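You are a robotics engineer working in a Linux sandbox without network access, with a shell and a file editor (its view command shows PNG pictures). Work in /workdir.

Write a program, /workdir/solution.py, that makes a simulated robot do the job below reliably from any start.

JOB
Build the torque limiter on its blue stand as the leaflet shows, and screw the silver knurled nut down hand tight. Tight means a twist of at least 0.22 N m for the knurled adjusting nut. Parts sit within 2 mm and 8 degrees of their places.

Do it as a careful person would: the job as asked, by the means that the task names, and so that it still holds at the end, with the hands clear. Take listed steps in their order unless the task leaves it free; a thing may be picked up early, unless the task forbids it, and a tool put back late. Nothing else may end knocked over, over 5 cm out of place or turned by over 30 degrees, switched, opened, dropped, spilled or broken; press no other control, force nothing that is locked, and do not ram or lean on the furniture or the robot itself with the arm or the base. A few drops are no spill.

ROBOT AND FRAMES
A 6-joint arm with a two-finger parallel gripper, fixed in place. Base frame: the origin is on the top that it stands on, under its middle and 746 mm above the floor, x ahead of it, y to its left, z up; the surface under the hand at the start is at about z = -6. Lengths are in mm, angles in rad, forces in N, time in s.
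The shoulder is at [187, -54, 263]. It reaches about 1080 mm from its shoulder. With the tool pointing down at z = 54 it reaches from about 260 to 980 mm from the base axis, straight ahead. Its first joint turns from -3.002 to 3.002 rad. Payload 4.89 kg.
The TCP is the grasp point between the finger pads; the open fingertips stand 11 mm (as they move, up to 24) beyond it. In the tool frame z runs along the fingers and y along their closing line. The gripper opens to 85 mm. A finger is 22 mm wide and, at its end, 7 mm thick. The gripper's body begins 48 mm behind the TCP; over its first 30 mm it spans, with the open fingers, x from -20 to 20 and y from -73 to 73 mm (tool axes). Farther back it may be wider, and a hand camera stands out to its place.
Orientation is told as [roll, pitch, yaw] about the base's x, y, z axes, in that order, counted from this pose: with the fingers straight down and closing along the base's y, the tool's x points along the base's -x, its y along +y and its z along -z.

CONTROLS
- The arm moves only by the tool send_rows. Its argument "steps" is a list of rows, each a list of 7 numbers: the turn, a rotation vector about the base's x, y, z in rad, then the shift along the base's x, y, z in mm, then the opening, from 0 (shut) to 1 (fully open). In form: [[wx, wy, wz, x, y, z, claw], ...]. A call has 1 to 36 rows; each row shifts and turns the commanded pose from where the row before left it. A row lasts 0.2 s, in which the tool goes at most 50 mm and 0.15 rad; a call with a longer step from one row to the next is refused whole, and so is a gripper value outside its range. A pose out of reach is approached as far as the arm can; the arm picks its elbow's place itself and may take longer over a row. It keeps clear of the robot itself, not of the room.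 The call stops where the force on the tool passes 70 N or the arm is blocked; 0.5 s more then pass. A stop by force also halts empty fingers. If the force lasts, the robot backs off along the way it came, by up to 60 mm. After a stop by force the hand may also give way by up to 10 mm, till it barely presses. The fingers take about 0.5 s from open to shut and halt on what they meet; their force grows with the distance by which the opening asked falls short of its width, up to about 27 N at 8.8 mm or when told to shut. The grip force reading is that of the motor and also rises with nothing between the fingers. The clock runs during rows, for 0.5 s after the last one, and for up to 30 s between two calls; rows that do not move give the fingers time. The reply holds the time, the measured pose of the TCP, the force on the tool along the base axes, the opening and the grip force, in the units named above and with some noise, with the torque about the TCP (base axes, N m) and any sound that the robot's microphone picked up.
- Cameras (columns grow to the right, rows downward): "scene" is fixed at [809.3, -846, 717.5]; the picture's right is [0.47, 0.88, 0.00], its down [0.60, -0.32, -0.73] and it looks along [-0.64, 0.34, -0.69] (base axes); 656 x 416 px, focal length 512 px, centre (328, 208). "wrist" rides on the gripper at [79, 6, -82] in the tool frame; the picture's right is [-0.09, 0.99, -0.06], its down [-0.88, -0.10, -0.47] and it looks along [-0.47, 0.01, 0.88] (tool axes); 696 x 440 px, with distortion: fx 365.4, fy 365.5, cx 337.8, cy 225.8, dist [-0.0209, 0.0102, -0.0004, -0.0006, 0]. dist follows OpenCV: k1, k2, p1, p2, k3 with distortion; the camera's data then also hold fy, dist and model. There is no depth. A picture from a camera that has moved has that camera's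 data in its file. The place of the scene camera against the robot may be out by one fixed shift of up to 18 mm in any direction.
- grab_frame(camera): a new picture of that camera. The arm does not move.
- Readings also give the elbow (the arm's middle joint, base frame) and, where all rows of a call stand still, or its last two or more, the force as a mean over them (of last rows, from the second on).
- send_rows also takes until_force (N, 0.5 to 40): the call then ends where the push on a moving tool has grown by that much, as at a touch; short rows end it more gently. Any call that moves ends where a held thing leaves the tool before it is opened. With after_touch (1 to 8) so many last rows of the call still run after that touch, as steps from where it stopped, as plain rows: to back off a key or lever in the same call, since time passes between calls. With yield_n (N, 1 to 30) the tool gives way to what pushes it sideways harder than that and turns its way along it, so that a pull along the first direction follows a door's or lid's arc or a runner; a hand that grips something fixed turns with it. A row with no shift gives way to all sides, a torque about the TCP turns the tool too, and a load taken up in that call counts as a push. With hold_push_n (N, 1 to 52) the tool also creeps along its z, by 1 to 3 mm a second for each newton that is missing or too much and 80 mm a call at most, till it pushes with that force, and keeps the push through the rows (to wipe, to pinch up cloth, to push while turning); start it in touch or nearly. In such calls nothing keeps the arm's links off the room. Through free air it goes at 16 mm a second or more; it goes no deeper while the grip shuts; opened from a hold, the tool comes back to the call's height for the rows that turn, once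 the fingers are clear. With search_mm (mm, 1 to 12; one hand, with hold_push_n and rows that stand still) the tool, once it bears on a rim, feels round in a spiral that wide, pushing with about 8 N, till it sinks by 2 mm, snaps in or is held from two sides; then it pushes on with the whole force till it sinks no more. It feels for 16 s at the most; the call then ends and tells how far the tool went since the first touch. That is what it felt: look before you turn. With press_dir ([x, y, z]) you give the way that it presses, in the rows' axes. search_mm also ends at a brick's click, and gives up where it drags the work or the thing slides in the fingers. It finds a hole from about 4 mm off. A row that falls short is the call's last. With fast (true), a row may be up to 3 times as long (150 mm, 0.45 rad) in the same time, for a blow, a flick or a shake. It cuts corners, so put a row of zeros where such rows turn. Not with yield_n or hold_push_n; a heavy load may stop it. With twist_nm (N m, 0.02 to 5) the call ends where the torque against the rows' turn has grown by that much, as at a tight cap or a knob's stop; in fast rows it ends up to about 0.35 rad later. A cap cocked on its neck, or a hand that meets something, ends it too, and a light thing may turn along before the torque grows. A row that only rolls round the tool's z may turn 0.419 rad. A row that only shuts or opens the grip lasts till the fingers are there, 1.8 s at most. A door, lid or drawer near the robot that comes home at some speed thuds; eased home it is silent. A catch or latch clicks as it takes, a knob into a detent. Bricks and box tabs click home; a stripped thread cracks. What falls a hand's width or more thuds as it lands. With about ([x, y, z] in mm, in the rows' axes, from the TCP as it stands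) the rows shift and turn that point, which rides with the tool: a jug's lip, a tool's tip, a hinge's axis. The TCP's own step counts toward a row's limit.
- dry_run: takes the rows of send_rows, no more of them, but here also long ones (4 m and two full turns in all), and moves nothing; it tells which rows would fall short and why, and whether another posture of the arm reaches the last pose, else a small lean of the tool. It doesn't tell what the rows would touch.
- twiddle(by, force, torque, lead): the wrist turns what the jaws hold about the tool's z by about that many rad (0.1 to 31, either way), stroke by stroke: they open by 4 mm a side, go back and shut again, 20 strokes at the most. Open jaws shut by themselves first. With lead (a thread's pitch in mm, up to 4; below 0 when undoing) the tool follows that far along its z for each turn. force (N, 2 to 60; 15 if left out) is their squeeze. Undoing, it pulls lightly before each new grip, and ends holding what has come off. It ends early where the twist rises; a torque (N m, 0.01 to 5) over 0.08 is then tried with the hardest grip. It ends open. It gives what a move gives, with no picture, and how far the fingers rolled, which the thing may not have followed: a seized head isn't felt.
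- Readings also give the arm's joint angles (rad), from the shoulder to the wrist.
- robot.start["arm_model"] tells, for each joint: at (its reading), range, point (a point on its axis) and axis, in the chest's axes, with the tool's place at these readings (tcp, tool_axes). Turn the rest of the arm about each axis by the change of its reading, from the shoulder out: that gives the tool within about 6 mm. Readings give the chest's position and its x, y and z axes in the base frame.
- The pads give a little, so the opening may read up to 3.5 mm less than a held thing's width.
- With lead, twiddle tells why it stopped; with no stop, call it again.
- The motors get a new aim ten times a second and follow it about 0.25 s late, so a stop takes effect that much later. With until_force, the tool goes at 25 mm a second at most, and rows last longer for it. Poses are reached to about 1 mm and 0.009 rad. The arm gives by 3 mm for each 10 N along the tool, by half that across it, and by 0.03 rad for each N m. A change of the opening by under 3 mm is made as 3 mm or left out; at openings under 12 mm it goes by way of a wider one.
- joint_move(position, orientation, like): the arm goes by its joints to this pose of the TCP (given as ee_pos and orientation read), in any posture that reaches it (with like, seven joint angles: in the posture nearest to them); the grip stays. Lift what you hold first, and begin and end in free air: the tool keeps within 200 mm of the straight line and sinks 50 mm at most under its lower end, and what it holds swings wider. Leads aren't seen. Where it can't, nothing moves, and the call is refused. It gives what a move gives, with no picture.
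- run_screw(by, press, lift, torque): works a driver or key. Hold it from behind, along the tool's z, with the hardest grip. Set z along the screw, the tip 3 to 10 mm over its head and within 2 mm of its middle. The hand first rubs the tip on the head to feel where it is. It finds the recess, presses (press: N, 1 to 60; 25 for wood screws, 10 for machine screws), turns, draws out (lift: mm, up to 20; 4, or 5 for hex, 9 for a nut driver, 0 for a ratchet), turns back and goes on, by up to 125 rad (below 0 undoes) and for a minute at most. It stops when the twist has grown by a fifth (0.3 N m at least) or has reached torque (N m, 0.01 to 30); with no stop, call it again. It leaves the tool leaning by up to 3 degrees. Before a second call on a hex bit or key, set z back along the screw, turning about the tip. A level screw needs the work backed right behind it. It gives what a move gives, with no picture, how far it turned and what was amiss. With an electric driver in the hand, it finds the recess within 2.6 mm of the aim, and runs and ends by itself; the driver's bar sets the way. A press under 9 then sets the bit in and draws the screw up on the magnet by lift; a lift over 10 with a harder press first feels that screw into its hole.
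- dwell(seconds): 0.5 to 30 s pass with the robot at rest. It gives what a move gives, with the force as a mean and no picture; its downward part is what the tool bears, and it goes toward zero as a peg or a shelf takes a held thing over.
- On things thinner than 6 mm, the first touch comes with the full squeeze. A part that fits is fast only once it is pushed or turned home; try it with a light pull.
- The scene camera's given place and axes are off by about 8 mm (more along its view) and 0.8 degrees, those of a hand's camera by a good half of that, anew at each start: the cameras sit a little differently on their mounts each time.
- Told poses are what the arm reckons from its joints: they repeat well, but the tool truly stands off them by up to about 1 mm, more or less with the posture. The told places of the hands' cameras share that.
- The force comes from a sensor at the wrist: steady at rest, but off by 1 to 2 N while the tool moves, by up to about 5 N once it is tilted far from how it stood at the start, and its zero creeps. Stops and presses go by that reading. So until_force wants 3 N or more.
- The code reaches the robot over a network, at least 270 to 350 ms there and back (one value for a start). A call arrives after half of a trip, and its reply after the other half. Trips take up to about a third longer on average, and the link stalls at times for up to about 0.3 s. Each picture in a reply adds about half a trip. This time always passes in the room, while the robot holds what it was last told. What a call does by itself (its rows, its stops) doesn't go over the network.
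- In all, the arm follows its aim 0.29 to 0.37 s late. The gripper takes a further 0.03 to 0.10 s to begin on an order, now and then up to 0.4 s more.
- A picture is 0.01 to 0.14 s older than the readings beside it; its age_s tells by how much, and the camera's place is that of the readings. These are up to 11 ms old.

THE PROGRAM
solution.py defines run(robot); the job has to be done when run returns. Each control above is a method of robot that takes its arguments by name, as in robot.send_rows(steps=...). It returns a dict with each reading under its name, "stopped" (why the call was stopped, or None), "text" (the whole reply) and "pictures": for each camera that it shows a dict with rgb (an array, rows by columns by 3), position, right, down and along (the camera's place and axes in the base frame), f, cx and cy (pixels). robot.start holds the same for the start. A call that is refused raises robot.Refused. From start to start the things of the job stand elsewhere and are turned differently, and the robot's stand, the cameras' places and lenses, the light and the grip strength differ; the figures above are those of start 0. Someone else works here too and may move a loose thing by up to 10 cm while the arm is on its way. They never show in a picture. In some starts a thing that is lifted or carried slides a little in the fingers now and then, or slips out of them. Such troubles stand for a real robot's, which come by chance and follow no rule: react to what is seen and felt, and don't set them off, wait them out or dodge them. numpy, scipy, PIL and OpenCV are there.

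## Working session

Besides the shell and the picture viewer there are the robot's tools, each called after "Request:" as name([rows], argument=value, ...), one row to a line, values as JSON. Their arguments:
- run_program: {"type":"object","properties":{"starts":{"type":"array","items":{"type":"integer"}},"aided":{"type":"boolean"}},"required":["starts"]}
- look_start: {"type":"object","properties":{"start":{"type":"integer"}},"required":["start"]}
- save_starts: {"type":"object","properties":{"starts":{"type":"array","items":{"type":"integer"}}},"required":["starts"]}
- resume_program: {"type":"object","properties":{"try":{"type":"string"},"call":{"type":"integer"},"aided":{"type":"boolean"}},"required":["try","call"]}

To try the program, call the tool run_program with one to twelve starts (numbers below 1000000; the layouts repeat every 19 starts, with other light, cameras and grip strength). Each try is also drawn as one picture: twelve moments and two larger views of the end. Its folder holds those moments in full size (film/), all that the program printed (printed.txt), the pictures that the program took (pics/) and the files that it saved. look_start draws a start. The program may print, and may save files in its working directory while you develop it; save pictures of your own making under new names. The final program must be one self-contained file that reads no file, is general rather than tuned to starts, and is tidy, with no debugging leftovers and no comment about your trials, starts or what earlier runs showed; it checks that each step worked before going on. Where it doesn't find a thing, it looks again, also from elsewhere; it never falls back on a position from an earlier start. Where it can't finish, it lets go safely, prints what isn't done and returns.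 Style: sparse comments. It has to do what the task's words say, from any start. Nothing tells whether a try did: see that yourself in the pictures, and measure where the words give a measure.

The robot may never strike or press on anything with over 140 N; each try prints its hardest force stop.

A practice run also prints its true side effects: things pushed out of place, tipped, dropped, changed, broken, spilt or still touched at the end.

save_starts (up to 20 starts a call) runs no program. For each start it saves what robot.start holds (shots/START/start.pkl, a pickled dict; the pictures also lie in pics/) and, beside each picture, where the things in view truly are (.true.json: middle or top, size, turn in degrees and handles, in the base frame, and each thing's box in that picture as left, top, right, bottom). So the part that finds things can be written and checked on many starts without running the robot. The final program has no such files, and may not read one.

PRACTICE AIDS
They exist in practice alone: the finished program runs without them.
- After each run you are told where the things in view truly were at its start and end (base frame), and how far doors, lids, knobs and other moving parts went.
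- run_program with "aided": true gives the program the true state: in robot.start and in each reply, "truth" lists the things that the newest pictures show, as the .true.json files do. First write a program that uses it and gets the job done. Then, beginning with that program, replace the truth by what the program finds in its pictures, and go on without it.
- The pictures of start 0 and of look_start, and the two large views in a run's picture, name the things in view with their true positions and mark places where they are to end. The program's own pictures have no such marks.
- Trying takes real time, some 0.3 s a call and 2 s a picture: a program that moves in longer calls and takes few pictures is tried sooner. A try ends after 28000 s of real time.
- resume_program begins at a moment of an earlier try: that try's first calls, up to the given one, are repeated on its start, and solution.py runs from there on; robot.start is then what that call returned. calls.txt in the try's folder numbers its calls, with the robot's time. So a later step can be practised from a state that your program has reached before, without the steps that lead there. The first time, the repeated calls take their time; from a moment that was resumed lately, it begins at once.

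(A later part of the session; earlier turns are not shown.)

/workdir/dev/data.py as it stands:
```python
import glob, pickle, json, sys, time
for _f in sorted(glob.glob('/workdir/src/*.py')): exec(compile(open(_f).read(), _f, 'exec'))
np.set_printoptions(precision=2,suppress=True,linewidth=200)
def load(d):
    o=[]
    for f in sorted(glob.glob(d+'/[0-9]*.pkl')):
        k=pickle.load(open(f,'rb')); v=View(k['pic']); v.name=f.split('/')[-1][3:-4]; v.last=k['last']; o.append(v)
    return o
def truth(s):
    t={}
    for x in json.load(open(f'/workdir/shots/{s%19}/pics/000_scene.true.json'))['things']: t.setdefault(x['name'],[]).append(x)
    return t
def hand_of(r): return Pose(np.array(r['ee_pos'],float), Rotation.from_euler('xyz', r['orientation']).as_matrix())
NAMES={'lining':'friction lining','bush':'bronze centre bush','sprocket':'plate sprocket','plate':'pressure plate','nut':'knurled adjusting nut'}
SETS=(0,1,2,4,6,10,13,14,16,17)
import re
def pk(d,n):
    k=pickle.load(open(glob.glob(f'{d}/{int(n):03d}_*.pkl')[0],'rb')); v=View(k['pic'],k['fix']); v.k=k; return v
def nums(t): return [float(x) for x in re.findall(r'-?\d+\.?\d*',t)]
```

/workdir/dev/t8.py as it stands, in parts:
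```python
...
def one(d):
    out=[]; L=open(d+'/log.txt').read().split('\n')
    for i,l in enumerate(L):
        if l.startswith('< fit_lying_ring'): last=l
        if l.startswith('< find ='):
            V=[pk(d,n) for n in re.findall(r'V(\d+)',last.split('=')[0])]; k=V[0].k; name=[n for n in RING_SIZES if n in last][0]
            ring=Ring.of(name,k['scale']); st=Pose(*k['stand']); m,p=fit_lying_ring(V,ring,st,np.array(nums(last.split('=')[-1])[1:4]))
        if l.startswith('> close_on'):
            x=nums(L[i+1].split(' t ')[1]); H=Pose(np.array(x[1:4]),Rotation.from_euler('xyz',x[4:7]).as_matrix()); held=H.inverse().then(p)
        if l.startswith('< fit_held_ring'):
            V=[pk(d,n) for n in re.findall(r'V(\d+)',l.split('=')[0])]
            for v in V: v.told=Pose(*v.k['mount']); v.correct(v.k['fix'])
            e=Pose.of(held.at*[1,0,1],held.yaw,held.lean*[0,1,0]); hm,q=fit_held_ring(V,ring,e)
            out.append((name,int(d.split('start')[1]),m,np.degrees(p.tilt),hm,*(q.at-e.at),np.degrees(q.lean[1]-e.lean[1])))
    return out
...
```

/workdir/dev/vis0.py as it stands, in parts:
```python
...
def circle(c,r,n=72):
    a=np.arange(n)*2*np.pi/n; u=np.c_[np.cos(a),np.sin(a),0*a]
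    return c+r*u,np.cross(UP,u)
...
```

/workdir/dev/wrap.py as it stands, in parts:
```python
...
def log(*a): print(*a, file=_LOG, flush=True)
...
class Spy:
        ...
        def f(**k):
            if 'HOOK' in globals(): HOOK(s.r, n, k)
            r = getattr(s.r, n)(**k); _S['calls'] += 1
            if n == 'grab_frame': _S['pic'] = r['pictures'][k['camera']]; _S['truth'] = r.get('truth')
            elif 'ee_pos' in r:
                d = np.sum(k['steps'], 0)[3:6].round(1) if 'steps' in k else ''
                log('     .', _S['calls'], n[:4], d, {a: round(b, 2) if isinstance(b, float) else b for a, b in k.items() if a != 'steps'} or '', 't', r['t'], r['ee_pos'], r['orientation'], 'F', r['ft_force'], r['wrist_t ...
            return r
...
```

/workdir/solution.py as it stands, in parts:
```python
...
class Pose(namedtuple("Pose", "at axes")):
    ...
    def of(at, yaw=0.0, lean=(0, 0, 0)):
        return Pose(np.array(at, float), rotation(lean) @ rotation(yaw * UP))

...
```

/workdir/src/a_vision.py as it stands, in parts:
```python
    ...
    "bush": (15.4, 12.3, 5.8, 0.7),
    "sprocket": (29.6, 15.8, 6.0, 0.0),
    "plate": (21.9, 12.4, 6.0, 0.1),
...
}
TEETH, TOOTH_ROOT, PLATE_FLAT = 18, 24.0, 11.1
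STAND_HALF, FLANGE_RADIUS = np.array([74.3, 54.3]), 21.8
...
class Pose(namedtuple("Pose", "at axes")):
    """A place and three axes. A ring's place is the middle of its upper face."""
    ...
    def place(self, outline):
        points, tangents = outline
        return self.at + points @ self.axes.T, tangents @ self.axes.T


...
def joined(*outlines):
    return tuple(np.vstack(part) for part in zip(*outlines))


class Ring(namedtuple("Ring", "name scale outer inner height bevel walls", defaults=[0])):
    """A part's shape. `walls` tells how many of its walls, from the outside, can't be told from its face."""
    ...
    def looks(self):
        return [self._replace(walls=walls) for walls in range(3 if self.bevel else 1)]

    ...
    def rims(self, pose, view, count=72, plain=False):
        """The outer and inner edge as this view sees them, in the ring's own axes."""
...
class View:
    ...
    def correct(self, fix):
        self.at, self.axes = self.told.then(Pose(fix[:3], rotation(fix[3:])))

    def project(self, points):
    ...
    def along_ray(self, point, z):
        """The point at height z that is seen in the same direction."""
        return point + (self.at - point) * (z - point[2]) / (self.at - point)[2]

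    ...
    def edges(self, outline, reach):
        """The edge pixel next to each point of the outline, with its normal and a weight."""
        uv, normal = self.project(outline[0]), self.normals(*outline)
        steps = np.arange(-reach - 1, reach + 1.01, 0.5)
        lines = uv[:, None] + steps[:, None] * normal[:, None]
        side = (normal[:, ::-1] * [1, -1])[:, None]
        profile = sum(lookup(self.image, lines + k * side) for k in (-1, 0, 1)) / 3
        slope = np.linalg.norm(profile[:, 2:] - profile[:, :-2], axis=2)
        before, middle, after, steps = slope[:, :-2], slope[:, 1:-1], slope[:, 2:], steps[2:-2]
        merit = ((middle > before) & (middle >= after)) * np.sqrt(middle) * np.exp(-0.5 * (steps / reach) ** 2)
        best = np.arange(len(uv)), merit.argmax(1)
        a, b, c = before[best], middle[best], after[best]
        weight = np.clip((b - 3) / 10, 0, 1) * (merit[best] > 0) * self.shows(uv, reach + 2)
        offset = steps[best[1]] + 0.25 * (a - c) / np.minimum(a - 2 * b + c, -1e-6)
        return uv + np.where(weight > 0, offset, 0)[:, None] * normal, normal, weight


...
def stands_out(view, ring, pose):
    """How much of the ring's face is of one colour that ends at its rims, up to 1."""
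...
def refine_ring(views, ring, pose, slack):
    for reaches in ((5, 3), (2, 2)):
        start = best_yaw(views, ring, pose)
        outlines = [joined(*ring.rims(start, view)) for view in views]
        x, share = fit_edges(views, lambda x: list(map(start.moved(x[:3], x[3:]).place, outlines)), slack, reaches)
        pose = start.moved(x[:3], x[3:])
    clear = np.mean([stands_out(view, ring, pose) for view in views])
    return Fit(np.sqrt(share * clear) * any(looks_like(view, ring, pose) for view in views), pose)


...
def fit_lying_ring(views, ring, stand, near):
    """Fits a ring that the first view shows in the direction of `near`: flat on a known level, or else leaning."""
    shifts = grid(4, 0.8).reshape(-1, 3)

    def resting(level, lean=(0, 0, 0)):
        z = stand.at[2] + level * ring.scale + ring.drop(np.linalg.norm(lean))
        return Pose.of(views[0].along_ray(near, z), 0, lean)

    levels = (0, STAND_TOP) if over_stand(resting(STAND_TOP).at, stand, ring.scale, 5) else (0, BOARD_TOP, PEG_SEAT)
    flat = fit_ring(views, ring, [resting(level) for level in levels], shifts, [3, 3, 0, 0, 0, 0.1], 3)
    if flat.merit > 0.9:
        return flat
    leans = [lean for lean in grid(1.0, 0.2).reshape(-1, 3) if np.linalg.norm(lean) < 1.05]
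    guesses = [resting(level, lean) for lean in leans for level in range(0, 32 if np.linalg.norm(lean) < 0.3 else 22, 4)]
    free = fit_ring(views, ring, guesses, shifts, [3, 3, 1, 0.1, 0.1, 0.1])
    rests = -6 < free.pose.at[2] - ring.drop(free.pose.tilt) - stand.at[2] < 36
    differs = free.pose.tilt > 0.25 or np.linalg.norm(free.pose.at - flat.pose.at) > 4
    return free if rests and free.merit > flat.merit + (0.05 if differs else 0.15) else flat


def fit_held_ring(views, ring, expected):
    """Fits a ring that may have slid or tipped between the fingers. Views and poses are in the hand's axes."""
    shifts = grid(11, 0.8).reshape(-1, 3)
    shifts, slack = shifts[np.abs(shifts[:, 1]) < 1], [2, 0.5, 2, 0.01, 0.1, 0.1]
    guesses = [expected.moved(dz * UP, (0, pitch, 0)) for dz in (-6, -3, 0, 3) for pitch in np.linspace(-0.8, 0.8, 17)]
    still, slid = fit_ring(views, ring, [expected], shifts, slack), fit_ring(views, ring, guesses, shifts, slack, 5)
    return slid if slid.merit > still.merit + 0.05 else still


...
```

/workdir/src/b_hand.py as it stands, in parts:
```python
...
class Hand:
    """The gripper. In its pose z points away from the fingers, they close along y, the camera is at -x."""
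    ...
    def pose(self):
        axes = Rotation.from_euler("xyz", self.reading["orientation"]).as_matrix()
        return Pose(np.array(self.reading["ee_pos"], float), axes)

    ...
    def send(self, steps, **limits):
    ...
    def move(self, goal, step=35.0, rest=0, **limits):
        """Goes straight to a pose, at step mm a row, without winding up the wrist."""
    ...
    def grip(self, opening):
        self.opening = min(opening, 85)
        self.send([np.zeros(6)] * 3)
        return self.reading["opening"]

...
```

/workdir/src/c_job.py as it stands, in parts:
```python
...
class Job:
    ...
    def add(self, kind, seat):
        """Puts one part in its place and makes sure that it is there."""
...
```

```bash
cd /workdir && cat > dev/ov.py <<'EOF'
exec(open('/workdir/dev/data.py').read())
def tile(v,ring,pose,Z=4,half=45,text='',draw=True):
    u=v.project(pose.at).round()
    a=cv2.getRectSubPix(v.k['pic']['rgb'],(2*half+1,2*half+1),tuple(map(float,u)))
    a=cv2.resize(a,None,fx=Z,fy=Z,interpolation=cv2.INTER_CUBIC)[:,:,::-1].copy()
    if draw:
        for q in v.project(pose.place(joined(*ring.rims(pose,v,36)))[0]):
            x,y=((q-u+half+.5)*Z-.5).round().astype(int); cv2.circle(a,(x,y),1,(0,255,0),-1)
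    cv2.putText(a,text,(3,13),0,.5,(0,255,255),1)
    return a
def sheet(ims,cols):
    ims=[cv2.resize(a,ims[0].shape[1::-1]) for a in ims]
    while len(ims)%cols: ims.append(ims[0]*0)
    cv2.imwrite('/workdir/dev/m.png',np.vstack([np.hstack(ims[i:i+cols]) for i in range(0,len(ims),cols)]))
EOF
cat > dev/t10.py <<'EOF'
exec(open('dev/ov.py').read())
ims=[];im2=[]
for d in ('008_start0','009_start105','009_start110','009_start97','009_start113'):
    d='runs/'+d; L=open(d+'/log.txt').read().split('\n')
    l=[l for l in L if l.startswith('< fit_lying_ring') and 'bush' in l][-1]
    V=[pk(d,n) for n in re.findall(r'V(\d+)',l.split('=')[0])]; k=V[0].k; ring=Ring.of('bush',k['scale']); st=Pose(*k['stand'])
    g=Pose.of(V[0].along_ray(np.array(nums(l.split('=')[-1])[1:4]),st.at[2]+24*ring.scale+ring.height))
    F=[refine_ring(V,r,g,[3,3,0,0,0,.1]) for r in ring.looks()]
    print([(round(f.merit,2),f.pose.at[:2].round(1),[round(stands_out(v,r,f.pose),2) for v in V]) for f,r in zip(F,ring.looks())].__repr__().replace('np.float64','').replace('array',''))
    ims.append(tile(V[0],ring.looks()[1],F[1].pose,half=40))
    l=[l for l in L if l.startswith('< fit_held') and 'bush' in l][-1]
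    V=[pk(d,n) for n in re.findall(r'V(\d+)',l.split('=')[0])]
    for v in V: v.told=Pose(*v.k['mount']); v.correct(v.k['fix'])
    x=nums(l.split('=')[-1]); f=refine_ring(V,ring.looks()[2],Pose.of(x[1:4],0,np.radians([x[5],x[6],0])),[2,.5,2,.01,.1,.1])
    im2.append(tile(V[1],ring.looks()[2],f.pose,half=55))
sheet(ims+im2,5)
EOF
python3 dev/t10.py; grep -A12 "plan_grasp  sprocket" runs/009_start97/log.txt | cut -c1-150 | tail -13 | grep -v "u20\|20}"; grep "fit_held.*sprocket\|carry  spr" runs/009_start97/log.txt
```

```text
[((0.72), ([ 470. , -665.9]), [(0.71), (0.76)]), ((0.75), ([ 470.2, -666.6]), [(0.68), (0.8)]), ((0.68), ([ 469.6, -666. ]), [(0.63), (0.69)])]
[((0.68), ([701.1,  12.7]), [(0.76), (0.54)]), ((0.64), ([701.4,  12.7]), [(0.77), (0.51)]), ((0.6), ([700.6,  12.2]), [(0.69), (0.41)])]
[((0.9), ([ 35.2, 631.5]), [(0.9), (0.99)]), ((0.88), ([ 35.2, 632. ]), [(0.84), (0.99)]), ((0.82), ([ 35.8, 631.3]), [(0.89), (0.91)])]
[((0.85), ([ 451. , -393.1]), [(0.99), (0.89)]), ((0.83), ([ 451.1, -393.1]), [(0.99), (0.9)]), ((0.79), ([ 451. , -392.9]), [(1.0), (0.91)])]
[((0.93), ([185.1, 583.6]), [(0.94), (1.0)]), ((0.92), ([185. , 583.6]), [(0.9), (1.0)]), ((0.88), ([184.8, 583.5]), [(0.93), (0.98)])]
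> plan_grasp  sprocket [P([ 580.5 -368.7   24. ] y0.7 l[0. 0.]), [V36, V35], [ 680.65 -192.78   -7.25]] #155
< plan_grasp = P([ 580.5 -368.7   33.9] y-19.3 l[0. 0.])
     . 156 send [-25.8 -12.5  -0.1]  t 293.1 [580.7, -368.9, 132.0] [0.002, -0.005, -0.337] F [-0.1, 0.1, -0.4] [-0.02, -0.01, -0.01] o 73.2  
     . 157 send [ -0.    0.1 -28.3]  t 294.5 [580.6, -368.8, 104.1] [0.002, -0.004, -0.339] F [-0.2, 0.1, 0.1] [-0.02, -0.01, -0.02] o 72.8  
     . 158 send [ -0.    0.  -48.1] {'until_force': 8} t 297.6 [580.7, -368.8, 56.1] [0.002, -0.004, -0.339] F [-0.4, 0.3, 0.1] [-0.05, -0.06, 0.01] o
     . 159 send [  0.    0.  -22.2] {'until_force': 5} t 301.0 [580.7, -368.7, 33.4] [0.002, -0.004, -0.339] F [-0.6, 0.5, 0.1] [-0.08, -0.07, 0.01] o
> close_on  sprocket #159
     . 160 send [0. 0. 0.]  t 302.8 [580.7, -368.8, 33.8] [-0.005, 0.0, -0.337] F [-0.5, 0.2, 1.3] [-0.06, -0.05, 0.02] o 60.4  
     . 161 send [ 0.  0. 14.]  t 304.8 [580.6, -368.5, 47.3] [-0.005, 0.002, -0.339] F [-0.6, -0.3, -1.4] [0.01, -0.08, -0.03] o 60.4  
< pick = P([-0.2  0.  -9.8] y20.0 l[0. 0.])
> carry  sprocket P([-0.2  0.  -9.8] y20.0 l[0. 0.]) #161
> check_stand  #161
     . 162 send [ 0.   0.  84.7]  t 306.5 [580.6, -368.6, 131.7] [-0.003, 0.004, -0.339] F [0.1, 0.0, -1.0] [0.0, 0.01, -0.03] o 60.0  
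> carry  sprocket P([-0.2  0.  -9.8] y20.0 l[0. 0.]) #161
< fit_held_ring [V37, V38] sprocket = [0.76, P([-0.4 -0.1 -4. ] y19.9 l[ 0.4 -0.1])]
```

View /workdir/dev/m.png

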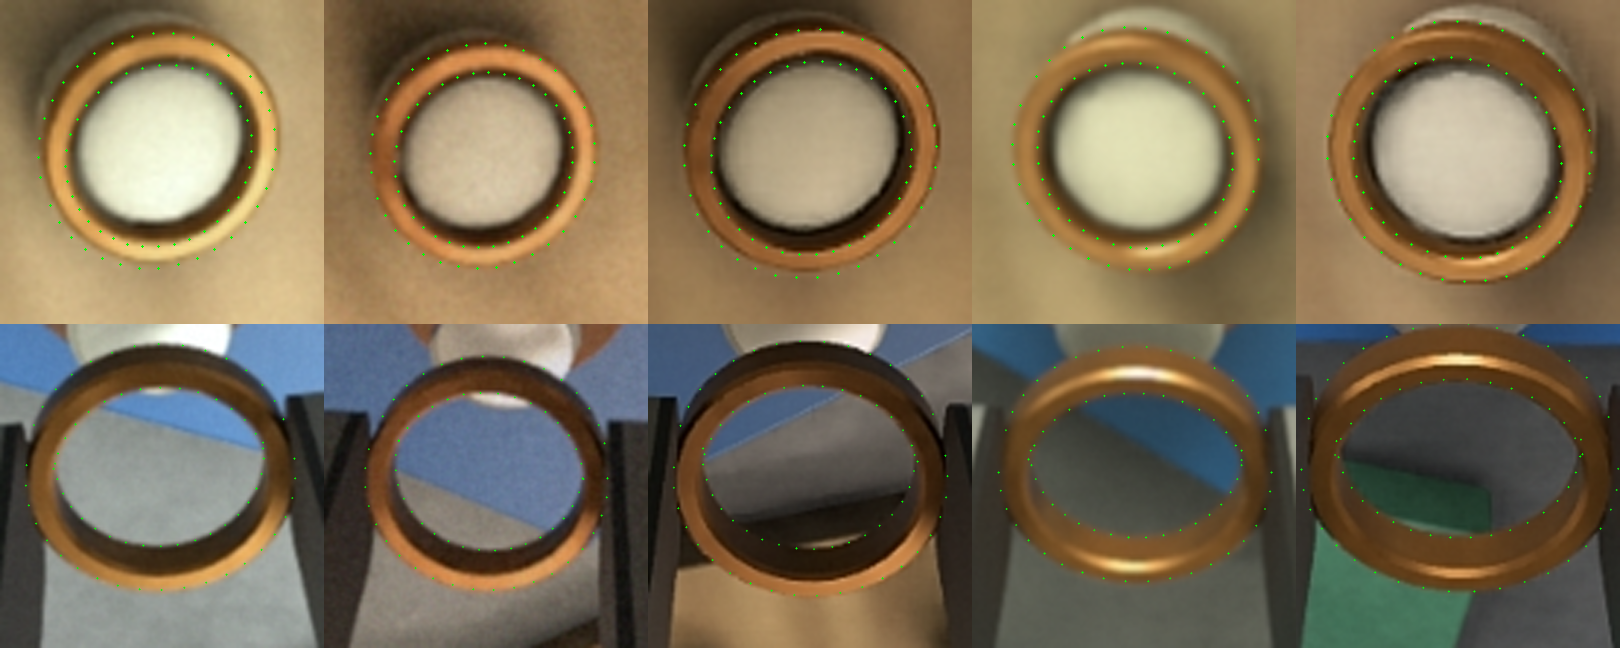

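```bash
cd /workdir && python3 - <<'EOF'
p='src/a_vision.py'; s=open(p).read()
s=s.replace("for reaches in ((5, 3), (2, 2)):","for reaches in ((3, 2), (2, 1.5)):")
s=s.replace("free.pose.tilt > 0.25 or","free.pose.tilt > 0.35 or")
s=s.replace("for dz in (-6, -3, 0, 3) for","for dz in range(-9, 10, 3) for")
s=s.replace('''        merit = ((middle > before) & (middle >= after)) * np.sqrt(middle) * np.exp(-0.5 * (steps / reach) ** 2)''','''        merit = ((middle > before) & (middle >= after)) * middle / (middle + 10) * np.exp(-0.5 * (steps / reach) ** 2)''')
open(p,'w').write(s)
EOF
time python3 dev/t8.py 008_start0 009
```

```text
lining 18 median [ 0.9   0.    0.93 -0.14  0.02  0.09 -0.55] sd [0.03 1.48 0.03 0.65 0.27 1.25 1.51]
     [100.     0.86   0.     0.95   0.11  -0.47   1.58  -0.45]
     [97.    0.86  6.48  0.94  1.77 -0.07 -4.79 -7.06]
bush 9 median [ 0.92  0.    0.91 -0.87 -0.04  0.19  0.24] sd [ 0.07 12.26  0.05  0.65  0.27  1.31  1.1 ]
     [ 0.    0.77  0.    0.92 -1.86  0.36 -0.22 -0.58]
     [100.     0.92   0.     0.95  -0.87  -0.53   2.16   0.24]
     [105.     0.75   0.     0.9   -1.13   0.19  -1.36  -3.05]
     [108.     0.84  39.     0.79   0.51   0.16  -1.89  -0.65]
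     [109.     0.93   0.     0.92  -0.75   0.02   1.42   0.53]
     [113.     0.96   0.     0.88  -1.73  -0.05   1.62   0.24]
sprocket 8 median [ 0.89  0.    0.73 -0.48  0.03  0.94  0.18] sd [0.03 0.   0.04 0.54 0.35 1.44 0.37]
     [101.     0.89   0.     0.68  -0.32  -0.44   0.69   0.36]
     [97.    0.88  0.    0.73  0.23 -0.11  4.83  0.08]
plate 6 median [ 0.89  0.    0.85 -0.5  -0.01  0.37 -0.74] sd [0.02 0.   0.03 0.31 0.21 1.04 2.65]
     [ 0.    0.88  0.    0.85 -0.67  0.34 -1.27 -0.92]
     [101.     0.89   0.     0.88  -0.67  -0.33   2.05  -5.75]
nut 6 median [ 0.99  0.    0.79  0.1   0.03 -0.12 -0.25] sd [0.01 5.58 0.08 0.48 0.27 0.62 0.9 ]
     [109.     1.    14.97   0.68   0.63  -0.01  -0.16  -0.71]
     [113.     0.99   0.     0.62   0.76   0.06  -1.45   2.03]
real	0m48.132s
user	1m34.807s
sys	0m0.295s
```

```bash
cd /workdir && python3 - <<'EOF'
import pickle,glob
seen=set()
for f in glob.glob('runs/007_start17/*.pkl'):
    l=pickle.load(open(f,'rb'))['last']
    if l.get('stopped') and l['stopped'][20:] not in seen: seen.add(l['stopped'][20:]); print(l['text'][:900]); print('--')
EOF
grep -A2 "^> put_on" runs/009_start1{05,10,13}/log.txt | grep put_on | wc -l; grep -h "twid" runs/009*/log.txt | cut -c75-230 | sed 's/the twist at the wrist rose to the torque asked for/TORQUE/'
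sed -i 's/range(3 if self.bevel else 1)/range(3)/; s/np.linalg.norm(free.pose.at - flat.pose.at) > 4/np.linalg.norm(free.pose.at - flat.pose.at) > 7/' src/a_vision.py; python3 dev/t8.py 008_start0 009 | grep -A30 "^sprocket"
```

```text
t: 229.1
ee_pos: [908.4, 51.8, 90.5]
orientation: [-0.007, 0.002, 0.063]
ft_force: [-0.3, -0.5, 0.7]
wrist_torque: [0.04, -0.02, -0.01]
opening: 38.2
grasp_force: 35.4
joint angles: [-0.096, 1.066, 0.0, 0.859, 1.925, 1.578, -0.159]
elbow: [431.0, -29.0, 467.8]
joints allow a turn about the tool's z of: [3.142, -2.793]
chest position: [-0.0, -0.1, 262.9]
chest axes: [[1.0, 0.0, 0.0], [0.0, 1.0, 0.0], [0.0, 0.0, 1.0]]
stopped in row 11: the force on the tool changed by as much as was asked; the commanded pose now lies on the row's line, as far along as the tool got
--
t: 339.3
ee_pos: [908.6, 52.3, 86.5]
orientation: [-0.007, 0.018, 0.232]
ft_force: [-0.2, 0.0, 0.1]
mean force: [-0.1, -0.1, 0.33]
wrist_torque: [0.0, -0.03, 0.0]
opening: 57.7
grasp_force: 0.0
joint angles: [-0.093, 1.08, 0.0, 0.838, 1.904, 1.583, -0.325]
elbow: [434.1, -28.0, 463.1]
chest position: [-0.0, -0.1, 262.9]
chest axes: [[1.0, 0.0, 0.0], [0.0, 1.0, 0.0], [0.0, 0.0, 1.0]]
fingers rolled: 5.603
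strokes: 5
stopped: the twist at the wrist rose to the torque asked for
--
18
4(1.55)} t 538.2 [618.2, -667.8, 102.8] [0.009, -0.009, -1.164] F [0.3, -0.9, 0.4] [0.14, 0.03, 0.0] o 64.0  16.005
4(1.55)} t 576.0 [618.0, -667.6, 102.4] [0.014, 0.0, -1.251] F [0.0, -0.8, 0.3] [0.08, -0.01, -0.01] o 64.0 the twist at the wrist rose to the torque asked 
4(1.38)} t 544.1 [494.0, -107.1, 92.4] [0.002, -0.005, -0.53] F [1.2, 1.1, 0.5] [-0.16, 0.18, -0.03] o 57.6  16.005
4(1.38)} t 594.1 [493.4, -107.1, 90.7] [0.005, -0.011, -1.335] F [-0.2, -0.2, -0.5] [0.02, -0.04, -0.01] o 57.6 the twist at the wrist rose to the torque as
4(1.58)} t 541.5 [878.3, 126.8, 93.7] [-0.009, -0.002, -0.131] F [0.1, 0.7, 0.1] [-0.1, 0.01, -0.02] o 64.5  16.005
4(1.58)} t 581.6 [878.1, 126.5, 92.5] [-0.014, -0.013, -0.517] F [-0.1, -0.2, 0.5] [0.03, -0.02, -0.01] o 64.5 the twist at the wrist rose to the torque ask
4(1.5)} t 581.0 [205.4, 428.8, 92.6] [-0.004, 0.014, 0.956] F [-0.1, 0.2, -0.2] [-0.05, -0.02, 0.0] o 61.6  16.005
4(1.5)} t 606.9 [204.9, 428.3, 92.5] [-0.004, 0.013, 0.736] F [-0.3, -0.1, -0.2] [0.0, -0.06, 0.0] o 61.9 the twist at the wrist rose to the torque asked fo
4(1.5)} t 515.0 [68.5, 881.0, 96.8] [-0.007, 0.007, 1.27] F [0.2, 0.4, 0.6] [-0.03, 0.04, 0.03] o 61.6  16.005
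4(1.5)} t 532.1 [69.3, 881.6, 96.5] [-0.007, -0.005, -0.124] F [0.9, 0.4, 0.8] [-0.04, 0.13, 0.02] o 61.6 the twist at the wrist rose to the torque asked fo
sprocket 8 median [ 0.89  0.    0.74 -0.51  0.    1.22 -0.24] sd [0.02 0.   0.04 0.53 0.34 1.34 0.26]
     [101.     0.89   0.     0.68  -0.32  -0.44   0.69   0.36]
     [97.    0.88  0.    0.73  0.23 -0.11  4.83  0.08]
plate 6 median [ 0.89  0.    0.85 -0.5  -0.01  0.37 -0.74] sd [0.02 0.   0.03 0.31 0.21 1.04 2.65]
     [ 0.    0.88  0.    0.85 -0.67  0.34 -1.27 -0.92]
     [101.     0.89   0.     0.88  -0.67  -0.33   2.05  -5.75]
nut 6 median [ 0.99  0.    0.79  0.1   0.04 -0.12 -0.33] sd [0.01 5.58 0.08 0.78 0.27 0.74 0.69]
     [109.     1.    14.97   0.68   0.63  -0.01  -0.16  -0.71]
     [113.     0.99   0.     0.65   1.81   0.08  -1.85  -2.12]
```

```bash
cd /workdir && sed -i 's/for walls in range(3)\]/for walls in range(3 if self.bevel else 1)]/; s/"sprocket": (29.6, 15.8,/"sprocket": (29.85, 15.9,/; s/= 18, 24.0, 11.1/= 18, 24.2, 11.1/' src/a_vision.py; tail -12 runs/009_start105/calls.txt | cut -c1-100; cat > dev/exp2.py <<'EOF'

def run(robot):
    h=Hand(robot); r=robot.dwell(seconds=.5)
    def tr():
        t=robot.grab_frame(camera='wrist')['truth']; return [(x['name'][:7],x['yaw']) for x in t if x['name'] in('limiter stand','knurled adjusting nut')]
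    h.opening=55; h.move(Pose.of([493.5,-106.7,150],0.5)); h.move(Pose.of([493.5,-106.7,90],0.5),5); h.grip(0); print(tr(),h.reading['wrist_torque'])
    for k in range(14):
        h.send([np.r_[0,0,-.015,0,0,0]]*2+[np.zeros(6)]*2); print(h.reading['orientation'][2],h.reading['wrist_torque'][2],tr() if k%2 else '')
EOF
cat src/a_vision.py src/b_hand.py dev/exp2.py > solution.py
```

```text
264 594.1 s twiddle
265 595.8 s send_rows
266 596.9 s send_rows
267 598.2 s send_rows
268 599.9 s send_rows
269 601.0 s send_rows
270 602.1 s send_rows
271 603.2 s send_rows
272 604.3 s send_rows
273 606.9 s send_rows
274 608.8 s send_rows
275 610.3 s send_rows
```

Request:
resume_program(try="009_start105", call=275, aided=true)

```text
start 105: the program ran to its end; ended at 649 s after 27 calls; force stops 0; side effects: tl nut is still touched; picture: runs/010_start105/film.png
truly, at the start (base frame, mm): limiter stand middle [494.0, -107.0, 35.0], turned 158.0 degrees; friction lining middle [633.0, -37.0, 22.0], turned 39.0 degrees; bronze centre bush middle [701.0, 14.0, 23.0], turned 39.0 degrees; plate sprocket middle [684.0, -104.0, 23.0], turned -128.0 degrees; friction lining middle [734.0, -173.0, 22.0], turned 42.0 degrees; pressure plate middle [751.0, -53.0, 23.0], turned 70.0 degrees; knurled adjusting nut middle [617.0, -268.0, 5.0], turned 13.0 degrees
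truly, at the end (base frame, mm): limiter stand middle [493.0, -106.0, 35.0], turned 159.0 degrees; friction lining middle [493.0, -106.0, 55.0], turned 28.0 degrees; plate sprocket middle [494.0, -106.0, 51.0], turned -133.0 degrees; pressure plate middle [493.0, -106.0, 60.0], turned -22.0 degrees; knurled adjusting nut middle [493.0, -106.0, 70.0], turned 91.0 degrees; coupling stand middle [302.0, -219.0, 46.0], turned -168.0 degrees; parts board middle [717.0, -75.0, 10.0], turned -140.0 degrees; limiter leaflet middle [703.0, -417.0, 131.0], turned -169.0 degrees; new spider middle [126.0, -170.0, 17.0], turned -168.0 degrees; parts board middle [92.0, -219.0, 8.0], turned -168.0 degrees
[('limiter', 159.0), ('knurled', 92.0)] [0.04, 0.23, -0.02]
0.475 0.24 
0.447 0.17 [('limiter', 159.0), ('knurled', 92.0)]
0.419 0.36 
0.391 0.33 [('limiter', 159.0), ('knurled', 92.0)]
0.36 0.42 
0.333 0.42 [('limiter', 159.0), ('knurled', 92.0)]
0.302 0.4 
0.265 0.26 [('limiter', 159.0), ('knurled', 91.0)]
0.241 0.26 
0.206 0.32 [('limiter', 159.0), ('knurled', 91.0)]
0.181 0.35 
0.154 0.42 [('limiter', 159.0), ('knurled', 91.0)]
0.124 0.46 
0.093 0.43 [('limiter', 159.0), ('knurled', 91.0)]
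```

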